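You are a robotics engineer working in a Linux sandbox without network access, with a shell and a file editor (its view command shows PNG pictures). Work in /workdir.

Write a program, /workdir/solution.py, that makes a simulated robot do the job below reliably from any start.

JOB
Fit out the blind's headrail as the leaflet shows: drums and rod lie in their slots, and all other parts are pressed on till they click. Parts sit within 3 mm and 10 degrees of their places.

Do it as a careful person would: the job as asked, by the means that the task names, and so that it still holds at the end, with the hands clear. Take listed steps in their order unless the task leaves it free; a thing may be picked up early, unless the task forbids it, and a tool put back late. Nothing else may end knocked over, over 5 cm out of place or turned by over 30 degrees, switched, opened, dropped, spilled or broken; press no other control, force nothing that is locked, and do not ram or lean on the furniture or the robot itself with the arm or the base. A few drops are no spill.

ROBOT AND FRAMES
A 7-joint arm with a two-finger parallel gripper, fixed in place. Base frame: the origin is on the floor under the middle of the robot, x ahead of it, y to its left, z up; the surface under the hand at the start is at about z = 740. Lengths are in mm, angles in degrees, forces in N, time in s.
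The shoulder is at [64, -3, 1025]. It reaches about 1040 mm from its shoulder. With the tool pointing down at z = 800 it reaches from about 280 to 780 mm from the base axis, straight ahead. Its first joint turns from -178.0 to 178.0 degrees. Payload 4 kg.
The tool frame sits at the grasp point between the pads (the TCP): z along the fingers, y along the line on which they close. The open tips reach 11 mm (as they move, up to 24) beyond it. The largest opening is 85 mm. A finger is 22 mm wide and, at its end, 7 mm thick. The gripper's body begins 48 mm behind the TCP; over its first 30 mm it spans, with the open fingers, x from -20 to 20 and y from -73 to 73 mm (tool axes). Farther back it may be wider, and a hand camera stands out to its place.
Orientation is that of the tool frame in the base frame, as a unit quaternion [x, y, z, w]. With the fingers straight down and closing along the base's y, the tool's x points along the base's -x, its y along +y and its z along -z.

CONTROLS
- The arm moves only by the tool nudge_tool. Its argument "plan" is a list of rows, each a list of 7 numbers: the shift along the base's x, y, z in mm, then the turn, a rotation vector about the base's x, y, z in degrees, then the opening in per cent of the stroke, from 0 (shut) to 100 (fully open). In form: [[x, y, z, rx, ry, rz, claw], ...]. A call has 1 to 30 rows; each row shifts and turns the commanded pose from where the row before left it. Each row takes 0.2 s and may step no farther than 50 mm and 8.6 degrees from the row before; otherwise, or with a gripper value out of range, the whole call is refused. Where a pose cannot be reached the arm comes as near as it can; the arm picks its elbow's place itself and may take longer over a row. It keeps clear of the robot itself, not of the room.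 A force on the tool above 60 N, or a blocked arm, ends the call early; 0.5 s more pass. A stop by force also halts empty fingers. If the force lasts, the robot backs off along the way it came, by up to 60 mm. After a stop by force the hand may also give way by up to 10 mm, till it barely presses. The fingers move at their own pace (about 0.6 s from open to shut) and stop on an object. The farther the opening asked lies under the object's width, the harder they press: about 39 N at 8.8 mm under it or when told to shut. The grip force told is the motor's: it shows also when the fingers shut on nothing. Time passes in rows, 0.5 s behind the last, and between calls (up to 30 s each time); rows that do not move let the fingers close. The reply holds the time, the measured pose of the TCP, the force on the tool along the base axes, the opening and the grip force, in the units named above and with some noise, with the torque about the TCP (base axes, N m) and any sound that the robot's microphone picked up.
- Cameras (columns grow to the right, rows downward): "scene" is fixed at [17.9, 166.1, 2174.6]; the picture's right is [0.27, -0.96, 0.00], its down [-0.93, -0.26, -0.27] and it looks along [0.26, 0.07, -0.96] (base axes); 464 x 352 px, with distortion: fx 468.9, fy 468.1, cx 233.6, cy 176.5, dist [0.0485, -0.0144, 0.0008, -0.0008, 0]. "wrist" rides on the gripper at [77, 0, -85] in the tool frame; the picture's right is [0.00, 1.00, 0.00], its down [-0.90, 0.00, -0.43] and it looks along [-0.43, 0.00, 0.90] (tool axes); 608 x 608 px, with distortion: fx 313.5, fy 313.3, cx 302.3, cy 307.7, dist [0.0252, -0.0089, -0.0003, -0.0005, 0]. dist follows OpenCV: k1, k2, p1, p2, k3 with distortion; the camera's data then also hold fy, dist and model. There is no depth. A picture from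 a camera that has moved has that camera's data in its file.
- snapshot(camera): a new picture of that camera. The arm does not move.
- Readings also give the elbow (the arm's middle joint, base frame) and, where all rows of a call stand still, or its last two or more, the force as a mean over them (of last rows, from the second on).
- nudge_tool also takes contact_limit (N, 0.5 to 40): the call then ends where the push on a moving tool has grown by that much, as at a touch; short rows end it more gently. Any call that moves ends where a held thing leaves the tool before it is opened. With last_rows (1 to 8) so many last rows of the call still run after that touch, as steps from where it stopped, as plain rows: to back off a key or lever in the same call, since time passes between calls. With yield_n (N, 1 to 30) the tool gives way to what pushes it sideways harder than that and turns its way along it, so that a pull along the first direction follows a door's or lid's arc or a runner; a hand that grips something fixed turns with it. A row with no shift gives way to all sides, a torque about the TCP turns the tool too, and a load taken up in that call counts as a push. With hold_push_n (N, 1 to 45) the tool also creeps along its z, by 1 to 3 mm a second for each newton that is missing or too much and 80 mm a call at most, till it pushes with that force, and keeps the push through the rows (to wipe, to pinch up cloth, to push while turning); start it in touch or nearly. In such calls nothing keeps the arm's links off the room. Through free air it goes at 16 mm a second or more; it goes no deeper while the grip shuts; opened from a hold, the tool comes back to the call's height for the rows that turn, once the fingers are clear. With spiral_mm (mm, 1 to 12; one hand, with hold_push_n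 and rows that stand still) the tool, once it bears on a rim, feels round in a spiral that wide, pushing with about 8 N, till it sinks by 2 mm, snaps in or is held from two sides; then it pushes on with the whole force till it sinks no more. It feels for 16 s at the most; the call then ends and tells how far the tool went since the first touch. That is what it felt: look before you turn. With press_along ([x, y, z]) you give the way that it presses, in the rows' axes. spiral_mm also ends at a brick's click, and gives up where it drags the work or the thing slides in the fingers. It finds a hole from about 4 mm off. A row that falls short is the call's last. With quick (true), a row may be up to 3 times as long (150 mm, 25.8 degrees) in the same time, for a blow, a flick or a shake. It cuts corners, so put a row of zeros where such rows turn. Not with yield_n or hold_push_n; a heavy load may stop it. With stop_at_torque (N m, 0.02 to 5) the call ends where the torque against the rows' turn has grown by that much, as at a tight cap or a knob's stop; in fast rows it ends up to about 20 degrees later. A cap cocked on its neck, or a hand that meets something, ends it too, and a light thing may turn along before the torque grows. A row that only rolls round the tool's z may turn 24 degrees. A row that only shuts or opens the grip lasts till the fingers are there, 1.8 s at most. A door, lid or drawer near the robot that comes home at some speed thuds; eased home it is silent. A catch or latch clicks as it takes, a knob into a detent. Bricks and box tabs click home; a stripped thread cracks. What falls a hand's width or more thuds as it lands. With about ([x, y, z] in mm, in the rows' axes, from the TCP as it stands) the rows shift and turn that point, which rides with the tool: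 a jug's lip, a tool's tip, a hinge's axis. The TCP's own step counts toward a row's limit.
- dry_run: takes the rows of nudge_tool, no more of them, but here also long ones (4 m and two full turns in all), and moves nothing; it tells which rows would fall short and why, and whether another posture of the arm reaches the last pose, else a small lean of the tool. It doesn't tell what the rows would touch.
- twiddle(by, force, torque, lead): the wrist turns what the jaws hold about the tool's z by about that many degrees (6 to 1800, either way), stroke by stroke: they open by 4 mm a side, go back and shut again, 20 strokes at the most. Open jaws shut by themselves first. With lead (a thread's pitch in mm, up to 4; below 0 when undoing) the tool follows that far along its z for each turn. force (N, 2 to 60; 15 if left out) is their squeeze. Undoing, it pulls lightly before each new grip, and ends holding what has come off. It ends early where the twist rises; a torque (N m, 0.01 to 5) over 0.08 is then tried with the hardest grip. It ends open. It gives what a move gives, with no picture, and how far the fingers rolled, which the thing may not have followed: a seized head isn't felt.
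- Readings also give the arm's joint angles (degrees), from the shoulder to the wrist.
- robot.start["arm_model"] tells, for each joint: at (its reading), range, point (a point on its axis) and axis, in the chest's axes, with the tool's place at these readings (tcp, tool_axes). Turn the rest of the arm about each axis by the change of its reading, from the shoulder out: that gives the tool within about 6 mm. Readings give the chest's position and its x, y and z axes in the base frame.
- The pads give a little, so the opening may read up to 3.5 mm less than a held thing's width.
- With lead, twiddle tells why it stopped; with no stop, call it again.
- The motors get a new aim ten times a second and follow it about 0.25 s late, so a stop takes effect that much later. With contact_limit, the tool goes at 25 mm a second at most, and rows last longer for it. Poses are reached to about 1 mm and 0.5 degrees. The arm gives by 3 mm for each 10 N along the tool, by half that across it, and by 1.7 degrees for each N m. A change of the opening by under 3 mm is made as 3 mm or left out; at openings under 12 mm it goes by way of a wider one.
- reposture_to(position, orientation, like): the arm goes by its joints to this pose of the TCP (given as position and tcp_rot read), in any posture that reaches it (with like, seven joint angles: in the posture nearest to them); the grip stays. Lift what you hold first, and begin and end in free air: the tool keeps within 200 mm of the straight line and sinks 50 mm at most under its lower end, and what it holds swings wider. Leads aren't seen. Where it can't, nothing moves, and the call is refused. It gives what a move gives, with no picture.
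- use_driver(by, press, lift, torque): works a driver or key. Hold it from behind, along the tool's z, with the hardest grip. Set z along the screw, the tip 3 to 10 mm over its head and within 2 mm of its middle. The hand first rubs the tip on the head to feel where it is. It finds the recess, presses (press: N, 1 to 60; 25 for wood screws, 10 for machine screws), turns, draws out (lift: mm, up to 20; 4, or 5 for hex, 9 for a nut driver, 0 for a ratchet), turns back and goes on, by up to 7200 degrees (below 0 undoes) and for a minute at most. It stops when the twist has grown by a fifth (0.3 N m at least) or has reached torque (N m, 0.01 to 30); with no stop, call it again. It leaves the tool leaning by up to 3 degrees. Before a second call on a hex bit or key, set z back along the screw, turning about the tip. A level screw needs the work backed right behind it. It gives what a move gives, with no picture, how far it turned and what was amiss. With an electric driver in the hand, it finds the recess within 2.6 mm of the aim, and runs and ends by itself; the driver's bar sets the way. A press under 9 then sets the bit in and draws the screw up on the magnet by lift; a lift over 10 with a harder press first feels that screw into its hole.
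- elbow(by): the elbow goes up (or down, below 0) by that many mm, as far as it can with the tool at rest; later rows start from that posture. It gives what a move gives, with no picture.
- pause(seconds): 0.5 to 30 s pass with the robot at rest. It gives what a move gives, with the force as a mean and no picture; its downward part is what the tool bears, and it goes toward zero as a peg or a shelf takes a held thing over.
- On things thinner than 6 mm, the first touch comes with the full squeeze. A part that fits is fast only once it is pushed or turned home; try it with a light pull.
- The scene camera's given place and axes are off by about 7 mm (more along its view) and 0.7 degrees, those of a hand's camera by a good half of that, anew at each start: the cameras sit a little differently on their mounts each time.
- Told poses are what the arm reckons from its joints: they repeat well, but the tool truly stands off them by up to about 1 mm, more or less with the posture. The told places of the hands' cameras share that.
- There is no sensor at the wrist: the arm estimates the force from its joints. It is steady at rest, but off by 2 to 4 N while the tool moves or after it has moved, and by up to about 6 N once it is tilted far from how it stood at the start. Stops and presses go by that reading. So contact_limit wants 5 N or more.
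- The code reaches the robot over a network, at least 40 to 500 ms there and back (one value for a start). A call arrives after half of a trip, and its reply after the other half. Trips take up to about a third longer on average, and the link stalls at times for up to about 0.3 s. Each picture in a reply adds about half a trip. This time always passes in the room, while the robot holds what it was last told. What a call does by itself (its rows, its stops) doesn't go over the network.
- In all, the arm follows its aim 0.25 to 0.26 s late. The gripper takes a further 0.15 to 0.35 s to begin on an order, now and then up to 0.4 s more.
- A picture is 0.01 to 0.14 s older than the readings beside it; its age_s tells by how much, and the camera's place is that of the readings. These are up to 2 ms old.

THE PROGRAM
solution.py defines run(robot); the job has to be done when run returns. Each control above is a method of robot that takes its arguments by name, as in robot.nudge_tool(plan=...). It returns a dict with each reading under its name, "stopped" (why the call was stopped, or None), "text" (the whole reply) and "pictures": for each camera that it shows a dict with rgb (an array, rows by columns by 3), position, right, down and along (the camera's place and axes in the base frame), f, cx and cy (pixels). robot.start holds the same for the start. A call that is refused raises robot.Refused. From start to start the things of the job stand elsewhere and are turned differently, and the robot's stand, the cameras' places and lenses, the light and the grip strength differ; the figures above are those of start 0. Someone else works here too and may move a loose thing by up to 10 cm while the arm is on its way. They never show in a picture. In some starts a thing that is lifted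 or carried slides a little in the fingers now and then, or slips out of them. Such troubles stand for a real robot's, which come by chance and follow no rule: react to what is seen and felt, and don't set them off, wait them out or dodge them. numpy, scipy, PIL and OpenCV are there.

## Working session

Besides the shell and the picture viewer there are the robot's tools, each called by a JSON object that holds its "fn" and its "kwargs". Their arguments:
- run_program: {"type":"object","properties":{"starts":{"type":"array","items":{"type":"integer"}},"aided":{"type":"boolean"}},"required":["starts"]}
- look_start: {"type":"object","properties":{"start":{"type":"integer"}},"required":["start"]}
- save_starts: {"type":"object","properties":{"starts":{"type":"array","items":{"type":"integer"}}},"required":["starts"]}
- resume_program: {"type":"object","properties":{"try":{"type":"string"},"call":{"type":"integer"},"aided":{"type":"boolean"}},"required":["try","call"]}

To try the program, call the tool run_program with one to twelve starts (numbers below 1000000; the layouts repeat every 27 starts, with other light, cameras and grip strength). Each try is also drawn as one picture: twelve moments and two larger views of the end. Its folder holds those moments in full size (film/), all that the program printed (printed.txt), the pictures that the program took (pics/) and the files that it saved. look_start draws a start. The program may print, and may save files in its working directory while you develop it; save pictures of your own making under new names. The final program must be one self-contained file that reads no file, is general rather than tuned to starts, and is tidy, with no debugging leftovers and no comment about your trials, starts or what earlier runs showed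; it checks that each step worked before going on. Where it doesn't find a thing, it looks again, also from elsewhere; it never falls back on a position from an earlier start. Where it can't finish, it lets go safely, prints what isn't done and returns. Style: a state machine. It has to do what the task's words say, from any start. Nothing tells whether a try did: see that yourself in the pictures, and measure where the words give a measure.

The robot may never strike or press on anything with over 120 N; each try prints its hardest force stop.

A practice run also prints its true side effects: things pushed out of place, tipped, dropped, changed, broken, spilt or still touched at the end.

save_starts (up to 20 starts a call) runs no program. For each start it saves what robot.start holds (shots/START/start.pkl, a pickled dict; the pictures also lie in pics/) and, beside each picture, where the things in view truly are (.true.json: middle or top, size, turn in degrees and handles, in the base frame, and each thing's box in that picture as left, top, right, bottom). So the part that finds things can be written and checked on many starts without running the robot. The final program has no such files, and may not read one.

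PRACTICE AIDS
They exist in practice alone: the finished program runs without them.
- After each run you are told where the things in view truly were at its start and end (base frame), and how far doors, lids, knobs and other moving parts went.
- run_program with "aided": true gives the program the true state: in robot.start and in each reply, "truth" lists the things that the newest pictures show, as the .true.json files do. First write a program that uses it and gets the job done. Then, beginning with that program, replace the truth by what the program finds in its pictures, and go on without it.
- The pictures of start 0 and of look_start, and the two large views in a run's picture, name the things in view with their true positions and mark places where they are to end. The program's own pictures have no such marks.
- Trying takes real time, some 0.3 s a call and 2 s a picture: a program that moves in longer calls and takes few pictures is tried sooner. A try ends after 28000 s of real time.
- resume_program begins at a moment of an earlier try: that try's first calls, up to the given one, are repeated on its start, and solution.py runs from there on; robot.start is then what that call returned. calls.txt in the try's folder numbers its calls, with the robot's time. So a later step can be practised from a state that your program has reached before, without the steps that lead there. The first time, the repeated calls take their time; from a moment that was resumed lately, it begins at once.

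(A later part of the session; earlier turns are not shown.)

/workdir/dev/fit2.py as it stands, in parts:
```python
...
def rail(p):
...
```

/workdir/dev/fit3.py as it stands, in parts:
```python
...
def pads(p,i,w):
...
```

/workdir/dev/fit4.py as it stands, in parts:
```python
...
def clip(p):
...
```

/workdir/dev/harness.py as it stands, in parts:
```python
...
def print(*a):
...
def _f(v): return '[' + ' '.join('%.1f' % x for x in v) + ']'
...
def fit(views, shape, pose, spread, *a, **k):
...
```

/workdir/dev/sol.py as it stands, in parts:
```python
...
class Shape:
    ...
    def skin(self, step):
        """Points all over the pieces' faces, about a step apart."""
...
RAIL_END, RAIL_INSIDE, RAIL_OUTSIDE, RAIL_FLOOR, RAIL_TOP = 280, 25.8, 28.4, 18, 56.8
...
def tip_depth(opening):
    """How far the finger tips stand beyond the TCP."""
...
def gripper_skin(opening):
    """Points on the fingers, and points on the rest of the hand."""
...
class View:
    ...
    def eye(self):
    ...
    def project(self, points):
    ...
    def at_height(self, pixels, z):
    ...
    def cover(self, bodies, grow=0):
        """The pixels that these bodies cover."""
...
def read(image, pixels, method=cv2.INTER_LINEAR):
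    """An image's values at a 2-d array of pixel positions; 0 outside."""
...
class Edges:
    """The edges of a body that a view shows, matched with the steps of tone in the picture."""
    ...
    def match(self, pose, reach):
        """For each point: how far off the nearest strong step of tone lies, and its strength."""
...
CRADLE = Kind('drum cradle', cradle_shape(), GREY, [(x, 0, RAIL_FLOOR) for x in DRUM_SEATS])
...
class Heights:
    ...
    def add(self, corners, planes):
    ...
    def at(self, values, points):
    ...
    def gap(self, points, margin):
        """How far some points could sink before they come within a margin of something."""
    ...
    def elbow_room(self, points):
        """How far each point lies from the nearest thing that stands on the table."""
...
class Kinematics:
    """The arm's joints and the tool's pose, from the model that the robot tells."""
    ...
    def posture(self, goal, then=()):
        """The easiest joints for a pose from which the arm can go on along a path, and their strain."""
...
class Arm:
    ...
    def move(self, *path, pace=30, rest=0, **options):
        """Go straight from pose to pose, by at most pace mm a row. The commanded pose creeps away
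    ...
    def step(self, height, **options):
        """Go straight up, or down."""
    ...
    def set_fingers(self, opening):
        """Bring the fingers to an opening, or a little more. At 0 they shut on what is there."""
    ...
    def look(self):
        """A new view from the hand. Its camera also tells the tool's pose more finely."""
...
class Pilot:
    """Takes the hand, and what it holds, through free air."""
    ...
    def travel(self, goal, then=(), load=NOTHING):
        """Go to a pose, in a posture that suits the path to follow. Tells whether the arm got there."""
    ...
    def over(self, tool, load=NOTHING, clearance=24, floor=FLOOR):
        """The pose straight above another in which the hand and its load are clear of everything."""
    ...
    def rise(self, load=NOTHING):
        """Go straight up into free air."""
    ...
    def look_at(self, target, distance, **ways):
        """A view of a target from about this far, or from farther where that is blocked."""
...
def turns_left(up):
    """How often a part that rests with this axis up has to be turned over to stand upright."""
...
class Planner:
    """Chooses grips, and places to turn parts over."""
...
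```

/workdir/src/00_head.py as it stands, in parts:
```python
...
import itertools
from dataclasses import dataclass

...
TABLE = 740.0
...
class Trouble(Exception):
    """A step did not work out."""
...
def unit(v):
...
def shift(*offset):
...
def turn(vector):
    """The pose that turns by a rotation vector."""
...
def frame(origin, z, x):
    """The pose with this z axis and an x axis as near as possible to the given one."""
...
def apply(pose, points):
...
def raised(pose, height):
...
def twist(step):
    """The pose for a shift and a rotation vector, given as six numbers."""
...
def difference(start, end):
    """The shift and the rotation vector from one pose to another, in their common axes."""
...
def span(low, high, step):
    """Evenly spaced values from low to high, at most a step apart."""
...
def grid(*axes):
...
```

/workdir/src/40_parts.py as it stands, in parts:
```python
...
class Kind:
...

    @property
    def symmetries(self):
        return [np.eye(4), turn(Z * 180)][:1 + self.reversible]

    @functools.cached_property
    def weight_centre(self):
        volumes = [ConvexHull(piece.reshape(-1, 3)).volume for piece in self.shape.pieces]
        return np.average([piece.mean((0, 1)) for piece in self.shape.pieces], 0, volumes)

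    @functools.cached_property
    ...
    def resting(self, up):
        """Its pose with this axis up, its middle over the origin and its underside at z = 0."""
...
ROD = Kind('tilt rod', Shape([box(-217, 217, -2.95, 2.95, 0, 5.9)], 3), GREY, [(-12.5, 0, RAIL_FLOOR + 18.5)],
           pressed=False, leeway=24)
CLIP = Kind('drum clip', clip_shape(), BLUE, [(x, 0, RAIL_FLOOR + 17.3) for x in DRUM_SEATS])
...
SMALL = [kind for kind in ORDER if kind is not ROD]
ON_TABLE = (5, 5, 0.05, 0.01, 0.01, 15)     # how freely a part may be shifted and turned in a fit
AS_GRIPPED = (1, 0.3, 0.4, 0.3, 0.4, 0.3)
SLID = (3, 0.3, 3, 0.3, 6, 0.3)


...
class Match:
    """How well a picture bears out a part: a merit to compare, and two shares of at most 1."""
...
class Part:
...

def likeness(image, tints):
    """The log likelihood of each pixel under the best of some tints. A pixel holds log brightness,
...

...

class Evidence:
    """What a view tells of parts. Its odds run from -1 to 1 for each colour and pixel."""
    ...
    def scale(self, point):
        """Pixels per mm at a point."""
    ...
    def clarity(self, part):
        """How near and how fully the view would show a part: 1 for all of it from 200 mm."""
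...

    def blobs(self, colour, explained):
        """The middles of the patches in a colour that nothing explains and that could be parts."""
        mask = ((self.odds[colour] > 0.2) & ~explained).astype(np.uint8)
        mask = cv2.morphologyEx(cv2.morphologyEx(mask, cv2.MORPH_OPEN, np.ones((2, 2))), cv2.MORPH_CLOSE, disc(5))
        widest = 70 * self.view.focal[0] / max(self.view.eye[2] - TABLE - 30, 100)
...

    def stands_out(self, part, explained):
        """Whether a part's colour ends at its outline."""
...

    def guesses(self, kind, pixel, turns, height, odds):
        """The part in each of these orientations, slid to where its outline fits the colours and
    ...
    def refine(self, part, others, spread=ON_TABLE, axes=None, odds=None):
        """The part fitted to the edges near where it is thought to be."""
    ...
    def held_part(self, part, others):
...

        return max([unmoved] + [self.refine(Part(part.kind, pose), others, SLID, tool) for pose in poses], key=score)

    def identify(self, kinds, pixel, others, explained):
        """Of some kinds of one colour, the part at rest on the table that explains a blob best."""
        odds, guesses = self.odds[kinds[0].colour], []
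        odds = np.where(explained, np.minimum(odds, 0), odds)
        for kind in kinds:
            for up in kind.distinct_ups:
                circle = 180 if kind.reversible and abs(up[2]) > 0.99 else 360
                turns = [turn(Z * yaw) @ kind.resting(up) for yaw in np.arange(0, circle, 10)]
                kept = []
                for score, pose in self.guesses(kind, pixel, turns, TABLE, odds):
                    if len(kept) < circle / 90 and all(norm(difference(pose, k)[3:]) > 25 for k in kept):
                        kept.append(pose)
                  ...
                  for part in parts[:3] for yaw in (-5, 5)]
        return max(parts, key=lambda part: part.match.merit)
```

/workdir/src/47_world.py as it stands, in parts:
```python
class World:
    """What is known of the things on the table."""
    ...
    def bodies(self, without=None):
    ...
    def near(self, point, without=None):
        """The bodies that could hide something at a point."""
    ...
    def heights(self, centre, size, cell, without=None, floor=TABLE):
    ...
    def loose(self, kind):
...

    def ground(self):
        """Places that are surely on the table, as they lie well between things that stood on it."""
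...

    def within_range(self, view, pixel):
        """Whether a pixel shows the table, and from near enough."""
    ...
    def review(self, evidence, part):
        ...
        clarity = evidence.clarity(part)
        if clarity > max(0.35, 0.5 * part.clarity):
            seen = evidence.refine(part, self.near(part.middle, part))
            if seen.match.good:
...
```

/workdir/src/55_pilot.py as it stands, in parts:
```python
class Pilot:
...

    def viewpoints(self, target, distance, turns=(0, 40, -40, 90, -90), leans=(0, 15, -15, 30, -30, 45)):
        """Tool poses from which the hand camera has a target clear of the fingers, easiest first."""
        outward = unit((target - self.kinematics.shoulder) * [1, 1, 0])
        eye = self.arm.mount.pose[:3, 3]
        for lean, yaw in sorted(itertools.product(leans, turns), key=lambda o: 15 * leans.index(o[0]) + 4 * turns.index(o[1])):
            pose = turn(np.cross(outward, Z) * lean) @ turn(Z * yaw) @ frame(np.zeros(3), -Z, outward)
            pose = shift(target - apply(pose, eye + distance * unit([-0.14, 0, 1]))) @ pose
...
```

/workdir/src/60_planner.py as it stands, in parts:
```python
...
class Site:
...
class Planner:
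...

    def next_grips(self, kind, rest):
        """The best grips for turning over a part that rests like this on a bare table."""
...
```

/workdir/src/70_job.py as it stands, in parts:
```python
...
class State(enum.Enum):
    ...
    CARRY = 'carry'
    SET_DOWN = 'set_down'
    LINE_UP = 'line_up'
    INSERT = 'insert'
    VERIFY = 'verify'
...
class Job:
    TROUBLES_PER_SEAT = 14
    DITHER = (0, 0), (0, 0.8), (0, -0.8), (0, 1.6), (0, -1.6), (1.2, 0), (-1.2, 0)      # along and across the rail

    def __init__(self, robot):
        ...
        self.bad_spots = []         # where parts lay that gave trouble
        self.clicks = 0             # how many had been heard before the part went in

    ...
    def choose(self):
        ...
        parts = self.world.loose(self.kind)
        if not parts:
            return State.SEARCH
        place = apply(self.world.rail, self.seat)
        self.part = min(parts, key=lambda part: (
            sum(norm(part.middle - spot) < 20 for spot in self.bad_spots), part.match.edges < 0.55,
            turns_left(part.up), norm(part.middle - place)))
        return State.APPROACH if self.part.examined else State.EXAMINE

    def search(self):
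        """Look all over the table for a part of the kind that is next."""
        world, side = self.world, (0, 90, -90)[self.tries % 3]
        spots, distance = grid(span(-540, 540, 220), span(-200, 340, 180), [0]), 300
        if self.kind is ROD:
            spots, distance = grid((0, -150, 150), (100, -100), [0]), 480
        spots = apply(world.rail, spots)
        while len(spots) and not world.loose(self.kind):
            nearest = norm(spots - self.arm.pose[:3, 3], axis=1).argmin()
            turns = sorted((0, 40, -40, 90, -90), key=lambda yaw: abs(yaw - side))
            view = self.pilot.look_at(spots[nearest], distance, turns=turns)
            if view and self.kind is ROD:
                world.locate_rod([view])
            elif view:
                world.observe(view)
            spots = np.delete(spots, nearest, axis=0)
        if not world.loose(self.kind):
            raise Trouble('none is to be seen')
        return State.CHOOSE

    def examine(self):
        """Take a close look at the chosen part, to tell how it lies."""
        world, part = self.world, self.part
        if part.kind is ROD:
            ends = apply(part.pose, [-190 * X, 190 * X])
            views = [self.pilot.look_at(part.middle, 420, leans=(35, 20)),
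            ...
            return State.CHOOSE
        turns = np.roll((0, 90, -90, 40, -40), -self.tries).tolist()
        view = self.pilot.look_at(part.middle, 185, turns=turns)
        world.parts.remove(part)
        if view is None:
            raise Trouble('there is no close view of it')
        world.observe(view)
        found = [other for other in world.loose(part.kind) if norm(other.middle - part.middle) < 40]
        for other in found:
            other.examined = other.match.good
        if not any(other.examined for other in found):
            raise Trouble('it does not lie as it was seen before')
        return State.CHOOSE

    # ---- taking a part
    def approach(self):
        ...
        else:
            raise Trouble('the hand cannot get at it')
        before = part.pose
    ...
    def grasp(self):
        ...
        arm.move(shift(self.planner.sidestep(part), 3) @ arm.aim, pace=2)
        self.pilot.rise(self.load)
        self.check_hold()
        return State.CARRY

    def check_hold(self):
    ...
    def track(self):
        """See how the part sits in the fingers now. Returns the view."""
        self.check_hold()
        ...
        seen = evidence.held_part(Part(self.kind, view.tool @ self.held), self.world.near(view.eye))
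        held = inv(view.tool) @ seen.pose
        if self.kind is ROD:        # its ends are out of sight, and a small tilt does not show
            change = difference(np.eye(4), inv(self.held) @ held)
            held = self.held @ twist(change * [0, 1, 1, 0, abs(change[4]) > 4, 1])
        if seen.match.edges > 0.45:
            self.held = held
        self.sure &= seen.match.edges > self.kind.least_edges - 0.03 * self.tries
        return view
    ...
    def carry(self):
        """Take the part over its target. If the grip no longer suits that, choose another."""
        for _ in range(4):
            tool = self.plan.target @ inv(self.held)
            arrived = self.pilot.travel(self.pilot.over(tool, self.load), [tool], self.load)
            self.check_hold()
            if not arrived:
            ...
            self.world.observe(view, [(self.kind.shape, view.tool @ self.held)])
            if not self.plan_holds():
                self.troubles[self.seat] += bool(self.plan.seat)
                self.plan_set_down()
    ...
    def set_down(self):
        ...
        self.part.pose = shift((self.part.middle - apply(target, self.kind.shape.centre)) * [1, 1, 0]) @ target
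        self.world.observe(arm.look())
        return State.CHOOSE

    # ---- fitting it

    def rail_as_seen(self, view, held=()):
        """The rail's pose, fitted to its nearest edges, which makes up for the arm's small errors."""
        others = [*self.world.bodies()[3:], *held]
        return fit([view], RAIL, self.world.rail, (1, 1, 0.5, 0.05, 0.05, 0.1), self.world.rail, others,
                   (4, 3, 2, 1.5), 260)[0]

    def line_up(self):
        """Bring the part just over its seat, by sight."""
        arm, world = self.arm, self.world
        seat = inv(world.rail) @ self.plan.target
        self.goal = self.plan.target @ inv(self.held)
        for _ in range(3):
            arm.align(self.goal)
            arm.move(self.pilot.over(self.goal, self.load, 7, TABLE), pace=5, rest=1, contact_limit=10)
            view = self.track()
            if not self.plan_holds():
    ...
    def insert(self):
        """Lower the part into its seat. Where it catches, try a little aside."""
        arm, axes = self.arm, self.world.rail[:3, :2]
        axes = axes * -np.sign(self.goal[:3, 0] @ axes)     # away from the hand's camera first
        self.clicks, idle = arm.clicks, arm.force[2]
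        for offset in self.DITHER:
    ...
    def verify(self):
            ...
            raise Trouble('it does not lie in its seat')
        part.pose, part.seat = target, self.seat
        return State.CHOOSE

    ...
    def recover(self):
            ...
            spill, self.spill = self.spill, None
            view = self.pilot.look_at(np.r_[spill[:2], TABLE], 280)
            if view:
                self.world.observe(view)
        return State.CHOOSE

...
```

```bash
cd /workdir; cp -r src src_v19; python3 - <<'E'
import re
def sub(f,a,b):
    s=open(f).read(); assert s.count(a)==1,(f,a,s.count(a)); open(f,'w').write(s.replace(a,b))
J='src/70_job.py';P='src/40_parts.py';W='src/47_world.py';L='src/60_planner.py'
# rod: no pitch
sub(P,"pressed=False, leeway=24)","pressed=False, leeway=0)")
sub(P,"""        return max([unmoved] + [self.refine(Part(part.kind, pose), others, SLID, tool) for pose in poses], key=score)""",
"""        slid = (3, 0.3, 3, 0.3, min(6, part.kind.leeway + 0.1), 0.3)
        return max([unmoved] + [self.refine(Part(part.kind, pose), others, slid, tool) for pose in poses], key=score)""")
sub(P,"SLID = (3, 0.3, 3, 0.3, 6, 0.3)\n","")
sub(J,"""        held = inv(view.tool) @ seen.pose
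        if self.kind is ROD:        # its ends are out of sight, and a small tilt does not show
            change = difference(np.eye(4), inv(self.held) @ held)
            held = self.held @ twist(change * [0, 1, 1, 0, abs(change[4]) > 4, 1])
        if seen.match.edges > 0.45:
            self.held = held
""","""        middle = self.held @ shift(self.kind.shape.centre)
        change = difference(np.eye(4), inv(view.tool @ middle) @ seen.pose @ shift(self.kind.shape.centre))
        if self.kind is ROD:        # its ends are out of sight
            change *= [0, 1, 1, 0, 0, 1]
        if seen.match.edges > 0.45 and (norm(change[:3]) > 1.7 or norm(change[3:]) > 4):
            self.held = middle @ twist(change) @ shift(-self.kind.shape.centre)
""")
sub(J,'''        """See how the part sits in the fingers now. Returns the view."""''','''        """See whether the part has slid in the fingers. Returns the view. Small changes are left
        out, since the part showed better on the table than it does between the pads."""''')
sub(J,"""    @property
    def load(self):
        return apply(self.held, self.kind.shape.skin(6)) if self.held is not None else Pilot.NOTHING
""","""    @property
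    def load(self):
        \"\"\"Points on the part in the hand.\"\"\"
        return apply(self.held, self.kind.shape.skin(6)) if self.held is not None else Pilot.NOTHING

    @property
    def swaying_load(self):
        return np.vstack([apply(turn(Y * tilt), self.load) for tilt in (-8, 8)])
""")
sub(J,"""        for _ in range(4):
            tool = self.plan.target @ inv(self.held)
            arrived = self.pilot.travel(self.pilot.over(tool, self.load), [tool], self.load)
""","""        for attempt in range(4):
            tool = self.plan.target @ inv(self.held)
            arrived = self.pilot.travel(self.pilot.over(tool, self.swaying_load), [tool], self.swaying_load)
""")
sub(J,"            if not self.plan_holds():\n                self.troubles","            if not self.plan_holds() and (self.plan.seat or attempt < 2):\n                self.troubles")
sub(J,"""pace=2)
        self.pilot.rise(self.load)
        self.check_hold()""","""pace=2)
        self.pilot.rise(self.swaying_load)
        self.check_hold()""")
sub(J,"""            self.check_hold()
        self.pilot.rise(self.load)
        if self.held is not None:""","""            self.check_hold()
        self.pilot.rise(self.swaying_load)
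        if self.held is not None:""")
sub(J,"""            try:
                self.pilot.rise(self.load)""","""            try:
                self.pilot.rise(self.swaying_load)""")
# dither
sub(J,"    DITHER = (0, 0), (0, 0.8), (0, -0.8), (0, 1.6), (0, -1.6), (1.2, 0), (-1.2, 0)      # along and across the rail\n",
"""    DITHER = ((0, 0), (-0.8, 0), (0.8, 0), (-1.6, 0), (0, 1), (0, -1), (1.6, 0),
              (-0.9, 1), (-0.9, -1), (-2.4, 0))      # along the tool's x and y
""")
sub(J,"""        arm, axes = self.arm, self.world.rail[:3, :2]
        axes = axes * -np.sign(self.goal[:3, 0] @ axes)     # away from the hand's camera first
""","""        arm, axes = self.arm, frame(np.zeros(3), Z, self.goal[:3, 0])[:3, :2]
""")
# examine with two views
sub(J,"""        turns = np.roll((0, 90, -90, 40, -40), -self.tries).tolist()
        view = self.pilot.look_at(part.middle, 185, turns=turns)
        world.parts.remove(part)
        if view is None:
            raise Trouble('there is no close view of it')
        world.observe(view)
        found = [other for other in world.loose(part.kind) if norm(other.middle - part.middle) < 40]
        for other in found:
            other.examined = other.match.good
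        if not any(other.examined for other in found):
            raise Trouble('it does not lie as it was seen before')
        return State.CHOOSE
""","""        turns, views = np.roll((0, 90, -90, 40, -40), -self.tries).tolist(), []
        for leans in ((-15, 0, -30, 15), (30, 45, 15, 0)):
            views += filter(None, [self.pilot.look_at(part.middle, 185, turns=turns, leans=leans)])
        if not world.study(part, views):
            for view in views:
                world.observe(view)
            raise Trouble('it does not lie where it was seen')
        return State.CHOOSE
""")
sub(J,'''"""Take a close look at the chosen part, to tell how it lies."""''','''"""Take a close look at the chosen part from two sides, to tell how it lies."""''')
sub(J,"""        self.world.observe(arm.look())
        return State.CHOOSE

    # ---- fitting it""","""        self.world.observe(arm.look())
        self.part.examined = self.sure and self.part.clarity > 0 and self.part.match.edges > 0.7
        return State.CHOOSE

    def drag(self):
        \"\"\"Draw a part that the fingers cannot get round into the open, with their tips on its top.\"\"\"
        arm, part = self.arm, self.part
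        arm.set_fingers(0)
        for tool, way in itertools.islice(self.planner.drags(part), 4):
            if self.pilot.travel(self.pilot.over(tool), [tool, shift(way) @ tool]):
                if arm.move(raised(tool, 8), pace=8, contact_limit=9):
                    arm.move(raised(tool, -4), pace=1.5, contact_limit=6)
                    arm.step(-1.5)
                    arm.move(shift(way) @ arm.aim, pace=4, contact_limit=20)
                    part.pose = shift(way) @ part.pose
                break
        part.examined = False
        raise Trouble('the hand cannot get round it')

    # ---- fitting it""")
sub(J,"            raise Trouble('the hand cannot get at it')","            return State.DRAG")
sub(J,"    SET_DOWN = 'set_down'\n","    SET_DOWN = 'set_down'\n    DRAG = 'drag'\n")
sub(L,"    def next_grips(self, kind, rest):",'''    def open_ways(self, part):
        """Level ways that take a part away from other things and into easy reach, best first."""
        things, ground = self.world.heights(part.middle, 800, 1, without=part), self.world.ground()
        outline, found = apply(part.pose, part.kind.shape.skin(3)), []
        for angle in range(0, 360, 20):
            way = turn(Z * angle)[:3, 0] * 60
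            rooms = [things.elbow_room(outline + share * way).min() for share in span(0, 1, 0.1)]
            before, after = (norm((ground - spot)[:, :2], axis=1).min() for spot in (part.middle, part.middle + way))
            if min(rooms) >= min(rooms[0], 4) - 1 and after < max(before, 20):
                found.append((0.5 * max(abs(norm((part.middle + way)[:2]) - 550) - 100, 0) - min(rooms[-1], 50), way))
        return [way for _, way in sorted(found, key=lambda option: option[0])]

    def drags(self, part):
        """Poses in which the shut fingers touch a part's top, each with a way to draw it along."""
        site, (fingers, rest) = Site(self.world, part, part.pose), gripper_skin(0)
        weight = apply(part.pose, part.kind.weight_centre)
        for way, lean, heading, roll in itertools.product(
                self.open_ways(part)[:4], (0, 20, 40, 55), range(0, 360, 30), range(0, 360, 90)):
            tool = shift(weight) @ turn(Z * heading) @ turn(Y * (180 + lean)) @ turn(Z * roll) @ shift(0, 0, -tip_depth(0))
            tool = raised(tool, -site.own.gap(apply(tool, fingers), 0))
            hand, end = apply(tool, np.vstack([fingers, rest])), shift(way) @ tool
            if (min(site.others.gap(hand + share * way, 3) for share in span(0, 1, 0.2)) > 2
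                    and self.kinematics.posture(raised(tool, 60), [tool, end])[1] < 1.5):
                yield tool, way

    def next_grips(self, kind, rest):''')
sub(P,'''        """Of some kinds of one colour, the part at rest on the table that explains a blob best."""
        odds, guesses = self.odds[kinds[0].colour], []
        odds = np.where(explained, np.minimum(odds, 0), odds)
''','''        """Of some kinds of one colour, the parts at rest on the table that explain a blob, best first."""
        odds, guesses = self.odds_left(kinds[0].colour, explained), []
''')
sub(P,"""        return max(parts, key=lambda part: part.match.merit)""","""        return distinct(sorted(parts, key=lambda part: -part.match.merit))""")
sub(P,"""    def stands_out(self""","""    def odds_left(self, colour, explained):
        return np.where(explained, np.minimum(self.odds[colour], 0), self.odds[colour])

    def stands_out(self""")
sub(P,"""def likeness(image, tints):""","""def distinct(parts):
    \"\"\"The parts without those that lie nearly like an earlier one.\"\"\"
    kept = []
    for part in parts:
        if all(norm(difference(part.pose @ symmetry, other.pose) * [1, 1, 1, 0.5, 0.5, 0.5]) > 4
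               for other in kept if other.kind is part.kind for symmetry in part.kind.symmetries):
            kept.append(part)
    return kept


def likeness(image, tints):""")
sub(W,"""explained)
                part.clarity = evidence.clarity(part)
                part.examined = part.match.good and part.clarity > 0.75
""","""explained)[0]
                part.clarity = evidence.clarity(part)
""")
sub(W,"""    def within_range(self""","""    def study(self, part, views):
        \"\"\"Find a part anew, by comparing the likeliest ways for it to lie in all of some close
        views. Tells whether it is there.\"\"\"
        self.parts.remove(part)
        colour, others = part.kind.colour, self.near(part.middle)
        kinds = [kind for kind in SMALL if kind.colour is colour and self.open_seats([kind])]
        sights, rivals = [], [part]
        for view in views:
            evidence, explained = self.evidence(view), view.cover(self.bodies()[2:], 3)
            sights.append((evidence, evidence.odds_left(colour, explained)))
            rivals += evidence.identify(kinds, view.project(part.middle), others, explained)[:4]
        seen = max(([evidence.refine(rival, others, odds=odds) for evidence, odds in sights]
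                    for rival in distinct(rivals)), key=lambda seen: sum(one.match.merit for one in seen))
        best = max(seen, key=lambda one: one.match.merit, default=None)
        if best and best.match.good:
            best.clarity, best.examined = 0.9, True
            if self.credible(best):
                self.parts.append(best)
        return best in self.parts

    def within_range(self""")
E
python3 dev/build.py dev/harness.py; cat dev/t32.py; cat dev/util.py; cat dev/show.py
```

```text
from rec import *
R=load('019_start114')
r,v,w=at(R,21);p=min(w.loose(CRADLE),key=lambda p:norm(p.middle[:2]-[346,753]))
w.footings=[q.middle for q in w.parts]
K=Kinematics(R['start']);pl=Planner(w,K);site=Site(w,p,p.pose)
for name,ways in(('fit',pl.fittings(p,(155,0,18))),('turn',pl.turnings(p)),('pinch',pl.pinches(p))):
    t=time.time();ways=list(ways);n=0
    for way in ways:
        ok=[g for g in way.grips if way.admits(g) and site.admits(g,ROOMS[-1])]
        if ok:
            T=p.pose@ok[0].tool;print(name,len(way.grips),len(ok),'lean %.0f'%angle_between(T[:3,2],-Z),(inv(w.leaflet)@T)[:3,2].round(1),(inv(w.leaflet)@T)[:3,0].round(1),'strain',pl.strain(T),K.within_reach(T))
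    print(name,len(ways),sum(len(x.grips) for x in ways),time.time()-t)
import sys,json,pickle,glob,os,time
sys.path.insert(0,'/workdir/dev')
from sol import *
import sol
np.set_printoptions(precision=2,suppress=True,linewidth=160)
def loadpic(path):
    p=json.load(open(path.replace('.png','.json')));p['rgb']=cv2.imread(path)[:,:,::-1].copy();return p
def start(n): return pickle.load(open(f'/workdir/shots/{n}/start.pkl','rb'))
def tool0(s):
    m=s['arm_model'];T=np.eye(4);a=np.array(m['tool_axes']);return frame(np.add(m['tcp'],s['chest position']),a[2],a[0])
def overlay(view,bodies,k=1,col=(0,255,0),img=None,others=(),gamma=1):
    o=img if img is not None else cv2.resize((255*(view.rgb[:,:,::-1]/255)**gamma).astype(np.uint8),None,fx=k,fy=k,interpolation=cv2.INTER_CUBIC)
    for sh,T in bodies:
        e=Edges(view,sh,T,others)
        if len(e):
            for u in (e.place(T)[1]+.5)*k-.5: cv2.circle(o,tuple(int(round(a*8)) for a in u),5 if k<2 else 8,col,-1,cv2.LINE_AA,3)
    return o
def sheet(ims,cols,path='/workdir/tmp/a.png'):
    h=max(i.shape[0] for i in ims);w=max(i.shape[1] for i in ims)
    ims=[cv2.copyMakeBorder(i,0,h-i.shape[0],0,w-i.shape[1],0) for i in ims]
    while len(ims)%cols: ims.append(np.zeros_like(ims[0]))
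    cv2.imwrite(path,np.vstack([np.hstack(ims[i:i+cols]) for i in range(0,len(ims),cols)]))
def label(im,t,at=(4,16),col=(0,255,255),s=.5):
    im=np.ascontiguousarray(im);cv2.putText(im,str(t),at,0,s,(0,0,0),3);cv2.putText(im,str(t),at,0,s,col,1);return im
SETS=sorted(glob.glob('/workdir/runs/00[78]_start*'),key=lambda d:int(d.split('start')[1]))
def dataset(d):
    D=pickle.load(open(d+'/data.pkl','rb'));m=Mount.__new__(Mount);m.told=D['told'];m.pose=D['mount']
    D['views']=[View(p,m,o) for p,t,o in D['log']];D['truth']=[t for p,t,o in D['log']];D['n']=int(d.split('start')[1]);return D
def topdown(v,T,x0,x1,y0,y1,z,k=2):
    P=grid(np.arange(y1,y0,-1/k),np.arange(x0,x1,1/k),[z])[:,[1,0,2]].reshape(len(np.arange(y1,y0,-1/k)),-1,3)
    return read(np.ascontiguousarray(v.rgb[:,:,::-1]),v.project(apply(T,P)),cv2.INTER_CUBIC)
# show.py run pic [pic...] : whole pictures with the model's bodies drawn in
from rec import *
R=load(sys.argv[1]);ims=[]
for i in map(int,sys.argv[2:]):
    r,v,w=at(R,i)
    b=[p.body for p in w.parts]
    im=overlay(v,b,others=w.bodies(),gamma=.8)
    if r['held'] is not None: im=overlay(v,[(KINDS[r['kind']].shape,v.tool@r['held'])],col=(255,0,255),img=im)
    ims.append(label(im,f"{i} {r['state']} {r['kind']}"))
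sheet(ims,min(len(ims),3))
```

```bash
cd /workdir; python3 - <<'E'
def sub(f,a,b):
    s=open(f).read(); assert s.count(a)==1,(f,a,s.count(a)); open(f,'w').write(s.replace(a,b))
def between(f,a,b,new):
    s=open(f).read(); i=s.index(a); j=s.index(b,i); open(f,'w').write(s[:i]+new+s[j:])
J='src/70_job.py';P='src/40_parts.py';W='src/47_world.py';L='src/60_planner.py';T='src/55_pilot.py'
sub(J,"        self.part.examined = self.sure and self.part.clarity > 0 and self.part.match.edges > 0.7\n","")
between(P,"    def guesses(self, kind, pixel","    @functools.cached_property\n    def grain","")
sub(P,"class Evidence:",'''class Window:
    """A piece of a view round a point, over which the image of a shape is slid."""

    def __init__(self, evidence, shape, spot, odds):
        self.view, self.shape, self.scale = evidence.view, shape, evidence.scale(spot)
        self.pixel, self.zoom = self.view.project(spot), min(1.0, 0.7 / self.scale)
        self.half = int(1.4 * shape.radius * self.scale * self.zoom) + 2
        warp = np.c_[np.eye(2), (2 * self.half + 0.5) / self.zoom - self.pixel - 0.5]
        size = (int(round((4 * self.half + 1) / self.zoom)),) * 2
        image = np.dstack([cv2.warpAffine(image, warp, size) for image in (odds, evidence.grain)])
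        image = cv2.resize(image, (4 * self.half + 1,) * 2, interpolation=cv2.INTER_AREA)
        self.image = cv2.GaussianBlur(image, (0, 0), 0.7)

    def cells(self, pixels):
        return (pixels - self.pixel) * self.zoom + self.half

    def scores(self, pose):
        """For each cell that the shape's middle is slid to: how well its outline fits the colours,
        and its edges those of the picture."""
        view, shape = self.view, self.shape
        outline = np.zeros((2 * self.half + 1,) * 2, np.float32)
        for piece in shape.pieces:
            corners = self.cells(view.project(apply(pose, piece.reshape(-1, 3))))
            cv2.fillConvexPoly(outline, cv2.convexHull((corners * 8).round().astype(np.int32)), 1, shift=3)
        stencil = outline[..., None] * np.float32([0.25 / (self.scale * self.zoom) ** 2, 0, 0, 0])
        _, pixels, normals, length = Edges(view, shape, pose, behind_hand=False).place(pose)
        column, row = np.clip(self.cells(pixels).round().astype(int), 0, 2 * self.half).T
        across = np.c_[np.zeros(len(row)), np.ones(len(row)), normals ** 2 @ [1, -1], 2 * normals.prod(1)]
        np.add.at(stencil, (row, column), across * (length * shape.step / self.scale)[:, None])
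        return cv2.matchTemplate(self.image, stencil, cv2.TM_CCORR)

    def slide(self, pose):
        """The best score of a pose when it is slid about at its height, and the pose there."""
        middle = apply(pose, self.shape.centre)
        _, score, _, cell = cv2.minMaxLoc(self.scores(shift(self.view.at_height(self.pixel, middle[2]) - middle) @ pose))
        place = self.view.at_height(self.pixel + np.subtract(cell, self.half) / self.zoom, middle[2])
        return score, shift(place - middle) @ pose


def tumbled(kind, sights, spot):
    """The likeliest poses of a part near a spot that lies anyhow and at any height. The sights
    are pairs of evidence from different sides and its odds for the part's colour."""
    def search(turns, spot, reach, step):
        windows = [Window(evidence, kind.shape, spot, odds) for evidence, odds in sights]
        places = spot + grid(*[span(-reach, reach, step)] * 2, span(-1.5 * reach, 1.5 * reach, 1.5 * step))
        cells, found = [window.cells(window.view.project(places))[None] for window in windows], []
        for pose in turns:
            pose = shift(spot - apply(pose, kind.shape.centre)) @ pose
            scores = sum(read(window.scores(pose), at)[0] for window, at in zip(windows, cells))
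            found.append((scores.max(), Part(kind, shift(places[scores.argmax()] - spot) @ pose)))
        return [part for _, part in sorted(found, key=lambda guess: -guess[0])]

    ups = [turn(Z * 137.5 * k) @ turn(Y * np.degrees(np.arccos(z))) for k, z in enumerate(span(-0.99, 0.99, 0.02))]
    turns = [turn(Z * yaw) @ up.T for up in ups if up[0, 2] > -0.1 or not kind.reversible for yaw in range(0, 360, 18)]
    spot = search(turns[::7], spot, 28, 2)[0].middle
    nudges = [turn(vector) for vector in grid(*[(-7, 0, 7)] * 3)]
    return [search([nudge @ part.pose for nudge in nudges], part.middle, 5, 1)[0]
            for part in distinct(search(turns, spot, 14, 1.5)[:60], 11)[:16]]


class Evidence:''')
sub(P,"def distinct(parts):","def distinct(parts, tolerance=4):")
sub(P,"0.5, 0.5, 0.5]) > 4\n","0.5, 0.5, 0.5]) > tolerance\n")
between(P,"        for kind in kinds:\n            for up in kind.distinct_ups","                    if len(kept)","""        for kind in kinds:
            window = Window(self, kind.shape, self.view.at_height(pixel, TABLE + 12), odds)
            for up in kind.distinct_ups:
                circle, kept = 180 if kind.reversible and abs(up[2]) > 0.99 else 360, []
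                slid = [window.slide(raised(turn(Z * yaw) @ kind.resting(up), TABLE)) for yaw in range(0, circle, 10)]
                for score, pose in sorted(slid, key=lambda guess: -guess[0]):
""")
sub(P,"AS_GRIPPED =","AS_SEEN = (1, 1, 1, 1, 1, 1)\nANYHOW = (5, 5, 5, 10, 10, 10)\nAS_GRIPPED =")
between(W,"    def study(self","    def within_range",'''    def study(self, part, views):
        """Find a part anew, by comparing the likeliest ways for it to lie in all of some close
        views. Tells whether it is there."""
        self.parts.remove(part)
        colour, others = part.kind.colour, self.near(part.middle)
        kinds = [kind for kind in SMALL if kind.colour is colour and self.open_seats([kind])]
        sights, rivals = [], [part] * (not part.rough)
        for view in views:
            evidence, explained = self.evidence(view), view.cover(self.bodies()[2:], 3)
            sights.append((evidence, evidence.odds_left(colour, explained)))
            rivals += evidence.identify(kinds, view.project(part.middle), others, explained)[:4]

        def verdict(rival, spread):
            seen = [evidence.refine(rival, others, spread, odds=odds) for evidence, odds in sights]
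            best = max(seen, key=lambda one: one.match.merit)
            best.match = Match(*np.mean([astuple(one.match) for one in seen], axis=0))
            best.clarity, best.examined, best.rough = 0.9, True, spread is AS_SEEN
            return best

        found = list(filter(self.credible, [verdict(rival, ON_TABLE) for rival in distinct(rivals)]))
        if len(views) > 1 and not any(one.match.edges > 0.6 for one in found):
            for rival in tumbled(part.kind, sights, part.middle):
                rival.pose, _ = fit(views, *rival.body, ANYHOW, None, others, (6, 4, 3, 2, 1.5))
                found.append(verdict(rival, AS_SEEN))
        best = max(found, key=lambda one: one.match.merit * (0.85 if one.rough else 1), default=None)
        if best and best.match.good:
            self.parts.append(best)
        return best in self.parts

    def suspect(self, view, kind, spots):
        """Take the largest patch of a kind's colour on the rail, except at some spots, for such a part."""
        for pixel in self.evidence(view).blobs(kind.colour, view.cover(self.bodies()[2:], 3)):
            spot = view.at_height(pixel, TABLE + 45)
            if (abs(apply(inv(self.rail), spot)[:2]) < (RAIL_END + 20, 50)).all() and all(norm((spot - other)[:2]) > 20 for other in spots):
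                self.parts.append(Part(kind, shift(spot - kind.shape.centre), Match(0, 0, 0), rough=True))
                return

''')
sub('src/00_head.py',"import dataclass","import astuple, dataclass")
sub(W,"        if clarity > max(0.35, 0.5 * part.clarity):\n            seen = evidence.refine(part, self.near(part.middle, part))",
"        if clarity > max(0.35, 0.5 * part.clarity):\n            seen = evidence.refine(part, self.near(part.middle, part), AS_SEEN if part.rough else ON_TABLE)")
sub(T,"leans=(0, 15, -15, 30, -30, 45)):","leans=(0, 15, -15, 30, -30, 45), way=None):")
sub(T,'''clear of the fingers, easiest first."""
        outward = unit((target - self.kinematics.shoulder) * [1, 1, 0])''','''clear of the fingers, easiest first.
        The fingers lean along a way, by default away from the robot."""
        way = unit((target - self.kinematics.shoulder) * [1, 1, 0]) if way is None else way''')
sub(T,"turn(np.cross(outward, Z) * lean) @ turn(Z * yaw) @ frame(np.zeros(3), -Z, outward)","turn(np.cross(way, Z) * lean) @ turn(Z * yaw) @ frame(np.zeros(3), -Z, way)")
between(J,"        turns, views = np.roll","        if not world.study","""        turns, views = np.roll((0, 90, -90, 40, -40), -self.tries).tolist(), []
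        for leans in ((-15, 0, -30, 15), (30, 45, 15, 0)):
            view = self.look_along_rail(part.middle, 185, leans[:1]) if self.on_rail(part) else None
            views += filter(None, [view or self.pilot.look_at(part.middle, 185, turns=turns, leans=leans)])
""")
sub(J,"        if not world.study(part, views):","        if not views or not world.study(part, views):")
sub(J,"    def search(self):",'''    def on_rail(self, part):
        return (abs(apply(inv(self.world.rail), part.middle)[:2]) < (RAIL_END + 20, 50)).all()

    def look_along_rail(self, target, distance, leans):
        """A view in which the rail's walls hide nothing between them, or None."""
        way = self.world.rail[:3, 0] * np.sign(self.world.rail[:3, 0] @ self.arm.pose[:3, 0])
        return self.pilot.look_at(target, distance, turns=(0, 180), leans=leans, way=way)

    def search(self):''')
between(J,"    def search(self):","    def examine(self):",'''    def search(self):
        """Look all over the table and into the rail for the missing parts of the kind that is next."""
        world, kind, side = self.world, self.kind, (0, 90, -90)[self.tries % 3]
        spots, distance = grid(span(-540, 540, 220), span(-200, 340, 180), [0]), 300
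        if kind is ROD:
            spots, distance = grid((0, -150, 150), (100, -100), [0]), 480
        spots = apply(world.rail, np.vstack([spots, grid((-200, 0, 200), [0], [RAIL_FLOOR])]))
        while len(spots) and world.missing(kind):
            nearest = norm(spots - self.arm.pose[:3, 3], axis=1).argmin()
            self.look_for_part(spots[nearest], distance, sorted((0, 40, -40, 90, -90), key=lambda yaw: abs(yaw - side)))
            spots = np.delete(spots, nearest, axis=0)
        if world.missing(kind):
            raise Trouble('one is not to be seen')
        return State.CHOOSE

    def look_for_part(self, spot, distance, turns=(0, 40, -40, 90, -90)):
        world, view = self.world, self.pilot.look_at(spot, distance, turns=turns)
        if view and self.kind is ROD:
            world.locate_rod([view])
        elif view:
            world.observe(view)
            if world.missing(self.kind):
                world.suspect(view, self.kind, self.empty_spots)

''')
sub(W,"    def ground(self):",'''    def missing(self, kind):
        return len(self.loose(kind)) < len(self.open_seats([kind]))

    def ground(self):''')
sub(J,"        if not parts:\n            return State.SEARCH","        if not parts or self.world.missing(self.kind) and self.tries < 8:\n            return State.SEARCH")
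sub(J,"""            sum(norm(part.middle - spot) < 20 for spot in self.bad_spots), part.match.edges < 0.55,
""","""            not self.on_rail(part), sum(norm(part.middle - spot) < 20 for spot in self.bad_spots), part.match.edges < 0.55,
""")
sub(J,"""            view = self.pilot.look_at(np.r_[spill[:2], TABLE], 280)
            if view:
                self.world.observe(view)
""","""            self.look_for_part(np.r_[spill[:2], TABLE], 480 if self.kind is ROD else 280)
""")
sub(J,"""            for view in views:
                world.observe(view)
            raise Trouble('it does not lie where""","""            self.empty_spots.append(part.middle)
            for view in views:
                world.observe(view)
            raise Trouble('it does not lie where""")
sub(J,"        self.clicks = 0  ","        self.empty_spots = []       # where the part in question was looked for in vain\n        self.clicks = 0  ")
sub(J,"        part.pose, part.seat = target, self.seat\n","        part.pose, part.seat, self.empty_spots = target, self.seat, []\n")
E
python3 dev/build.py dev/harness.py; cat dev/build.py; cat dev/t10.py; grep -n "guesses(\|identify(" dev/t*.py | head
```

```text
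import glob,sys
extra=sys.argv[1:]
txt=''.join(open(f).read() for f in sorted(glob.glob('/workdir/src/[0-9]*.py')))
open('/workdir/dev/sol.py','w').write(txt.rstrip()+'\n')
open('/workdir/solution.py','w').write((txt+''.join('\n'+open(f).read() for f in extra)).rstrip()+'\n')
from util import *
LAB=pickle.load(open('/workdir/tmp/labels.pkl','rb'))
for d in SETS[int(sys.argv[1])::int(sys.argv[2])]:
    D=dataset(d);w=World();w.rail,w.leaflet=D['rail'],D['leaflet'];V=D['views'][1:9];w.learn_wood(V)
    t=time.time();cnt=[0];orig=Evidence.identify
    def idf(s,*a): cnt[0]+=1;return orig(s,*a)
    Evidence.identify=idf
    for v in V: w.observe(v)
    Evidence.identify=orig
    out=[];used=set()
    for l in LAB[D['n']]:
        k=next(k for k in SMALL if k.name==l['name']);c=apply(l['pose'],k.shape.centre)
        m=[p for p in w.parts if norm(p.middle-c)<15]
        if not m: out.append(('MISSING',k.name,apply(inv(w.rail),c).round()));continue
        p=min(m,key=lambda p:norm(p.middle-c));used.add(p)
        e=min(norm(difference(p.pose@S,l['pose'])[3:]) for S in k.symmetries)
        if p.kind is not k or norm(p.middle-c)>3 or (e>6 and k is not BRACE) or not p.match.good: out.append((k.name,p.kind.name,round(norm(p.middle-c),1),round(e),round(p.clarity,2),round(p.match.edges,2),round(p.match.colour,2)))
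    for p in w.parts:
        if p not in used: out.append(('EXTRA',p.kind.name,apply(inv(w.rail),p.middle).round(),round(p.clarity,2),round(p.match.edges,2),round(p.match.colour,2)))
    print(D['n'],len(w.parts),'ident',cnt[0],'t',round(time.time()-t),'min edges',round(min(p.match.edges for p in used),2),'col',round(min(p.match.colour for p in used),2))
    for o in out: print('   ',*o)
    sys.stdout.flush()
dev/t6.py:19:                p=ev.identify(kinds,b,fixed,expl)
```

```bash
cd /workdir; python3 - <<'E'
def sub(f,a,b):
    s=open(f).read(); assert s.count(a)==1,(f,a,s.count(a)); open(f,'w').write(s.replace(a,b))
def between(f,a,b,new):
    s=open(f).read(); i=s.index(a); j=s.index(b,i); open(f,'w').write(s[:i]+new+s[j:])
J='src/70_job.py';W='src/47_world.py'
between(J,"    def on_rail(self, part):","    def examine(self):",'''    def search(self):
        """Look all over the table, and then into the rail, for missing parts of the kind that is next."""
        world, kind, side = self.world, self.kind, (0, 90, -90)[self.tries % 3]
        spots, distance = grid(span(-540, 540, 220), span(-200, 340, 180), [0]), 300
        if kind is ROD:
            spots, distance = grid((0, -150, 150), (100, -100), [0]), 480
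        spots = apply(world.rail, spots)
        while len(spots) and world.missing(kind):
            nearest = norm(spots - self.arm.pose[:3, 3], axis=1).argmin()
            turns = sorted((0, 40, -40, 90, -90), key=lambda yaw: abs(yaw - side))
            self.take_in(self.pilot.look_at(spots[nearest], distance, turns=turns))
            spots = np.delete(spots, nearest, axis=0)
        for x in (-200, 0, 200):
            self.search_rail(apply(world.rail, [x, 0, 0]))
        if world.missing(kind):
            raise Trouble('one is not to be seen')
        return State.CHOOSE

    def take_in(self, view):
        if view and self.kind is ROD:
            self.world.locate_rod([view])
        elif view:
            self.world.observe(view)

    def search_rail(self, spot):
        if self.kind is not ROD and self.world.missing(self.kind) and self.world.on_rail(spot):
            view = self.look_along_rail(np.r_[spot[:2], TABLE + RAIL_FLOOR], 240, (0, 15, -15))
            if view:
                self.world.suspect(view, self.kind, spot, self.empty_spots)

    def look_along_rail(self, target, distance, leans):
        """A view in which the rail's walls hide nothing between them, or None."""
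        way = self.world.rail[:3, 0] * np.sign(self.world.rail[:3, 0] @ self.arm.pose[:3, 0])
        return self.pilot.look_at(target, distance, turns=(0, 180), leans=leans, way=way)

''')
sub(J,"if self.on_rail(part) else None","if world.on_rail(part.middle) else None")
sub(J,"""            not self.on_rail(part), sum(norm(part.middle - spot) < 20 for spot in self.bad_spots), part.match.edges < 0.55,
            turns_left(part.up), norm(part.middle - place)))""","""            not self.world.on_rail(part.middle), sum(norm(part.middle - spot) < 20 for spot in self.bad_spots),
            part.match.edges < 0.55, turns_left(part.up), norm(part.middle - place)))""")
sub(J,"""            self.look_for_part(np.r_[spill[:2], TABLE], 480 if self.kind is ROD else 280)
""","""            self.take_in(self.pilot.look_at(np.r_[spill[:2], TABLE], 480 if self.kind is ROD else 280))
            self.search_rail(spill)
""")
between(W,"    def suspect(self","    def within_range",'''    def suspect(self, view, kind, point, empty_spots):
        """Take the largest patch of a kind's colour on the rail near a point for such a part."""
        for pixel in self.evidence(view).blobs(kind.colour, view.cover(self.bodies()[2:], 3)):
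            spot = view.at_height(pixel, TABLE + 45)
            if (self.on_rail(spot) and norm((spot - point)[:2]) < 120
                    and all(norm((spot - empty)[:2]) > 20 for empty in empty_spots)):
                self.parts.append(Part(kind, shift(spot - kind.shape.centre), Match(0, 0, 0), rough=True))
                return

''')
sub(W,"    def ground(self):",'''    def on_rail(self, point):
        return (abs(apply(inv(self.rail), point)[:2]) < (RAIL_END + 10, 42)).all()

    def ground(self):''')
E
cat >> dev/harness.py <<'E'
_study = World.study
def _st(self, part, views):
    ok = _study(self, part, views); p = self.parts[-1]
    print('  study', ok, *([p.kind.name, 'rough' * p.rough, 'at', _f(apply(inv(self.rail), p.middle)), 'up', _f(p.up), 'was', _f(part.up), 'moved %.1f' % norm(p.middle - part.middle), 'edges %.2f colour %.2f' % (p.match.edges, p.match.colour)] if ok else []))
    return ok
World.study = _st
E
cat > dev/drops.py <<'E'
# ---- practice: let go of parts over the rail, to try the recovery
_dropped = set(); _lu = Job.line_up
def _drop(self):
    key = self.kind.name, self.seat
    rng = np.random.default_rng([int(abs(self.world.rail[0, 3]) * 0.2), len(self.world.open_seats())])
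    if key not in _dropped and rng.random() < 0.5:
        _dropped.add(key)
        off = self.world.rail[:3, :2] @ (rng.uniform(-1, 1, 2) * [30, 12] * (rng.random() < 0.5))
        print('DROP', key, _f(off))
        self.arm.move(shift(off) @ self.arm.aim)
        self.arm.set_fingers(self.width + 5); self.arm.run([np.zeros(6)] * 3); self.arm.set_fingers(0); self.check_hold()
    return _lu(self)
Job.line_up = _drop
E
python3 dev/build.py dev/harness.py dev/drops.py; cd dev; export OMP_NUM_THREADS=1; (python3 t10.py 0 2 > ../tmp/o0.txt & python3 t10.py 1 2 > ../tmp/o1.txt; wait); cat ../tmp/o0.txt ../tmp/o1.txt
cat > t37.py <<'E'
from rec import *
R=load('019_start114')
r,v,w=at(R,21);p=min(w.loose(CRADLE),key=lambda p:norm(p.middle[:2]-[346,753]))
w.footings=[q.middle for q in w.parts]
K=Kinematics(R['start']);pl=Planner(w,K);t=time.time()
print(p.middle,pl.open_ways(p))
for T,way in itertools.islice(pl.drags(p),4): print(T[:3,3],T[:3,2],way,time.time()-t)
E
python3 t37.py
```

```text
0 16 ident 28 t 40 min edges 0.69 col 0.67
2 16 ident 25 t 34 min edges 0.65 col 0.78
    tilt gear tilt gear 0.3 180 0.62 0.78 0.79
    EXTRA valance hook [230.  49.  10.] 0.59 0.82 0.81
7 16 ident 30 t 44 min edges 0.69 col 0.56
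    EXTRA valance hook [427. -61.  10.] 0.62 0.85 0.98
13 16 ident 33 t 50 min edges 0.65 col 0.62
    EXTRA valance hook [180.  60.  11.] 0.6 0.87 0.88
19 16 ident 35 t 46 min edges 0.68 col 0.72
23 16 ident 26 t 37 min edges 0.59 col 0.55
    EXTRA valance hook [292.  48.  10.] 0.56 0.81 0.71
1 15 ident 33 t 50 min edges 0.59 col 0.54
    MISSING drum cradle [-310. -212.   16.]
    EXTRA valance hook [294. 107.   9.] 0.57 0.82 0.92
5 16 ident 28 t 41 min edges 0.56 col 0.71
    EXTRA valance hook [272. 223.  10.] 0.57 0.77 0.98
10 16 ident 26 t 38 min edges 0.59 col 0.51
    EXTRA valance hook [ 247. -133.   10.] 0.52 0.8 0.89
16 17 ident 33 t 45 min edges 0.62 col 0.59
    EXTRA ladder drum [-144.   28.   19.] 0.6 0.45 0.58
20 16 ident 30 t 43 min edges 0.67 col 0.67
    EXTRA valance hook [340. 211.  10.] 0.53 0.86 0.98
25 16 ident 28 t 39 min edges 0.74 col 0.39
[342.77 752.84 755.04] [array([-60.,   0.,   0.]), array([-56.38, -20.52,   0.  ]), array([-45.96, -38.57,   0.  ])]
[329.62 745.25 784.9 ] [ 0.56  0.32 -0.77] [-60.   0.   0.] 2.0872790813446045
[329.62 745.25 783.44] [ 0.56  0.32 -0.77] [-60.   0.   0.] 2.0941200256347656
[329.62 745.25 784.9 ] [ 0.56  0.32 -0.77] [-60.   0.   0.] 2.101090908050537
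[329.62 745.25 783.44] [ 0.56  0.32 -0.77] [-60.   0.   0.] 2.1067776679992676
```

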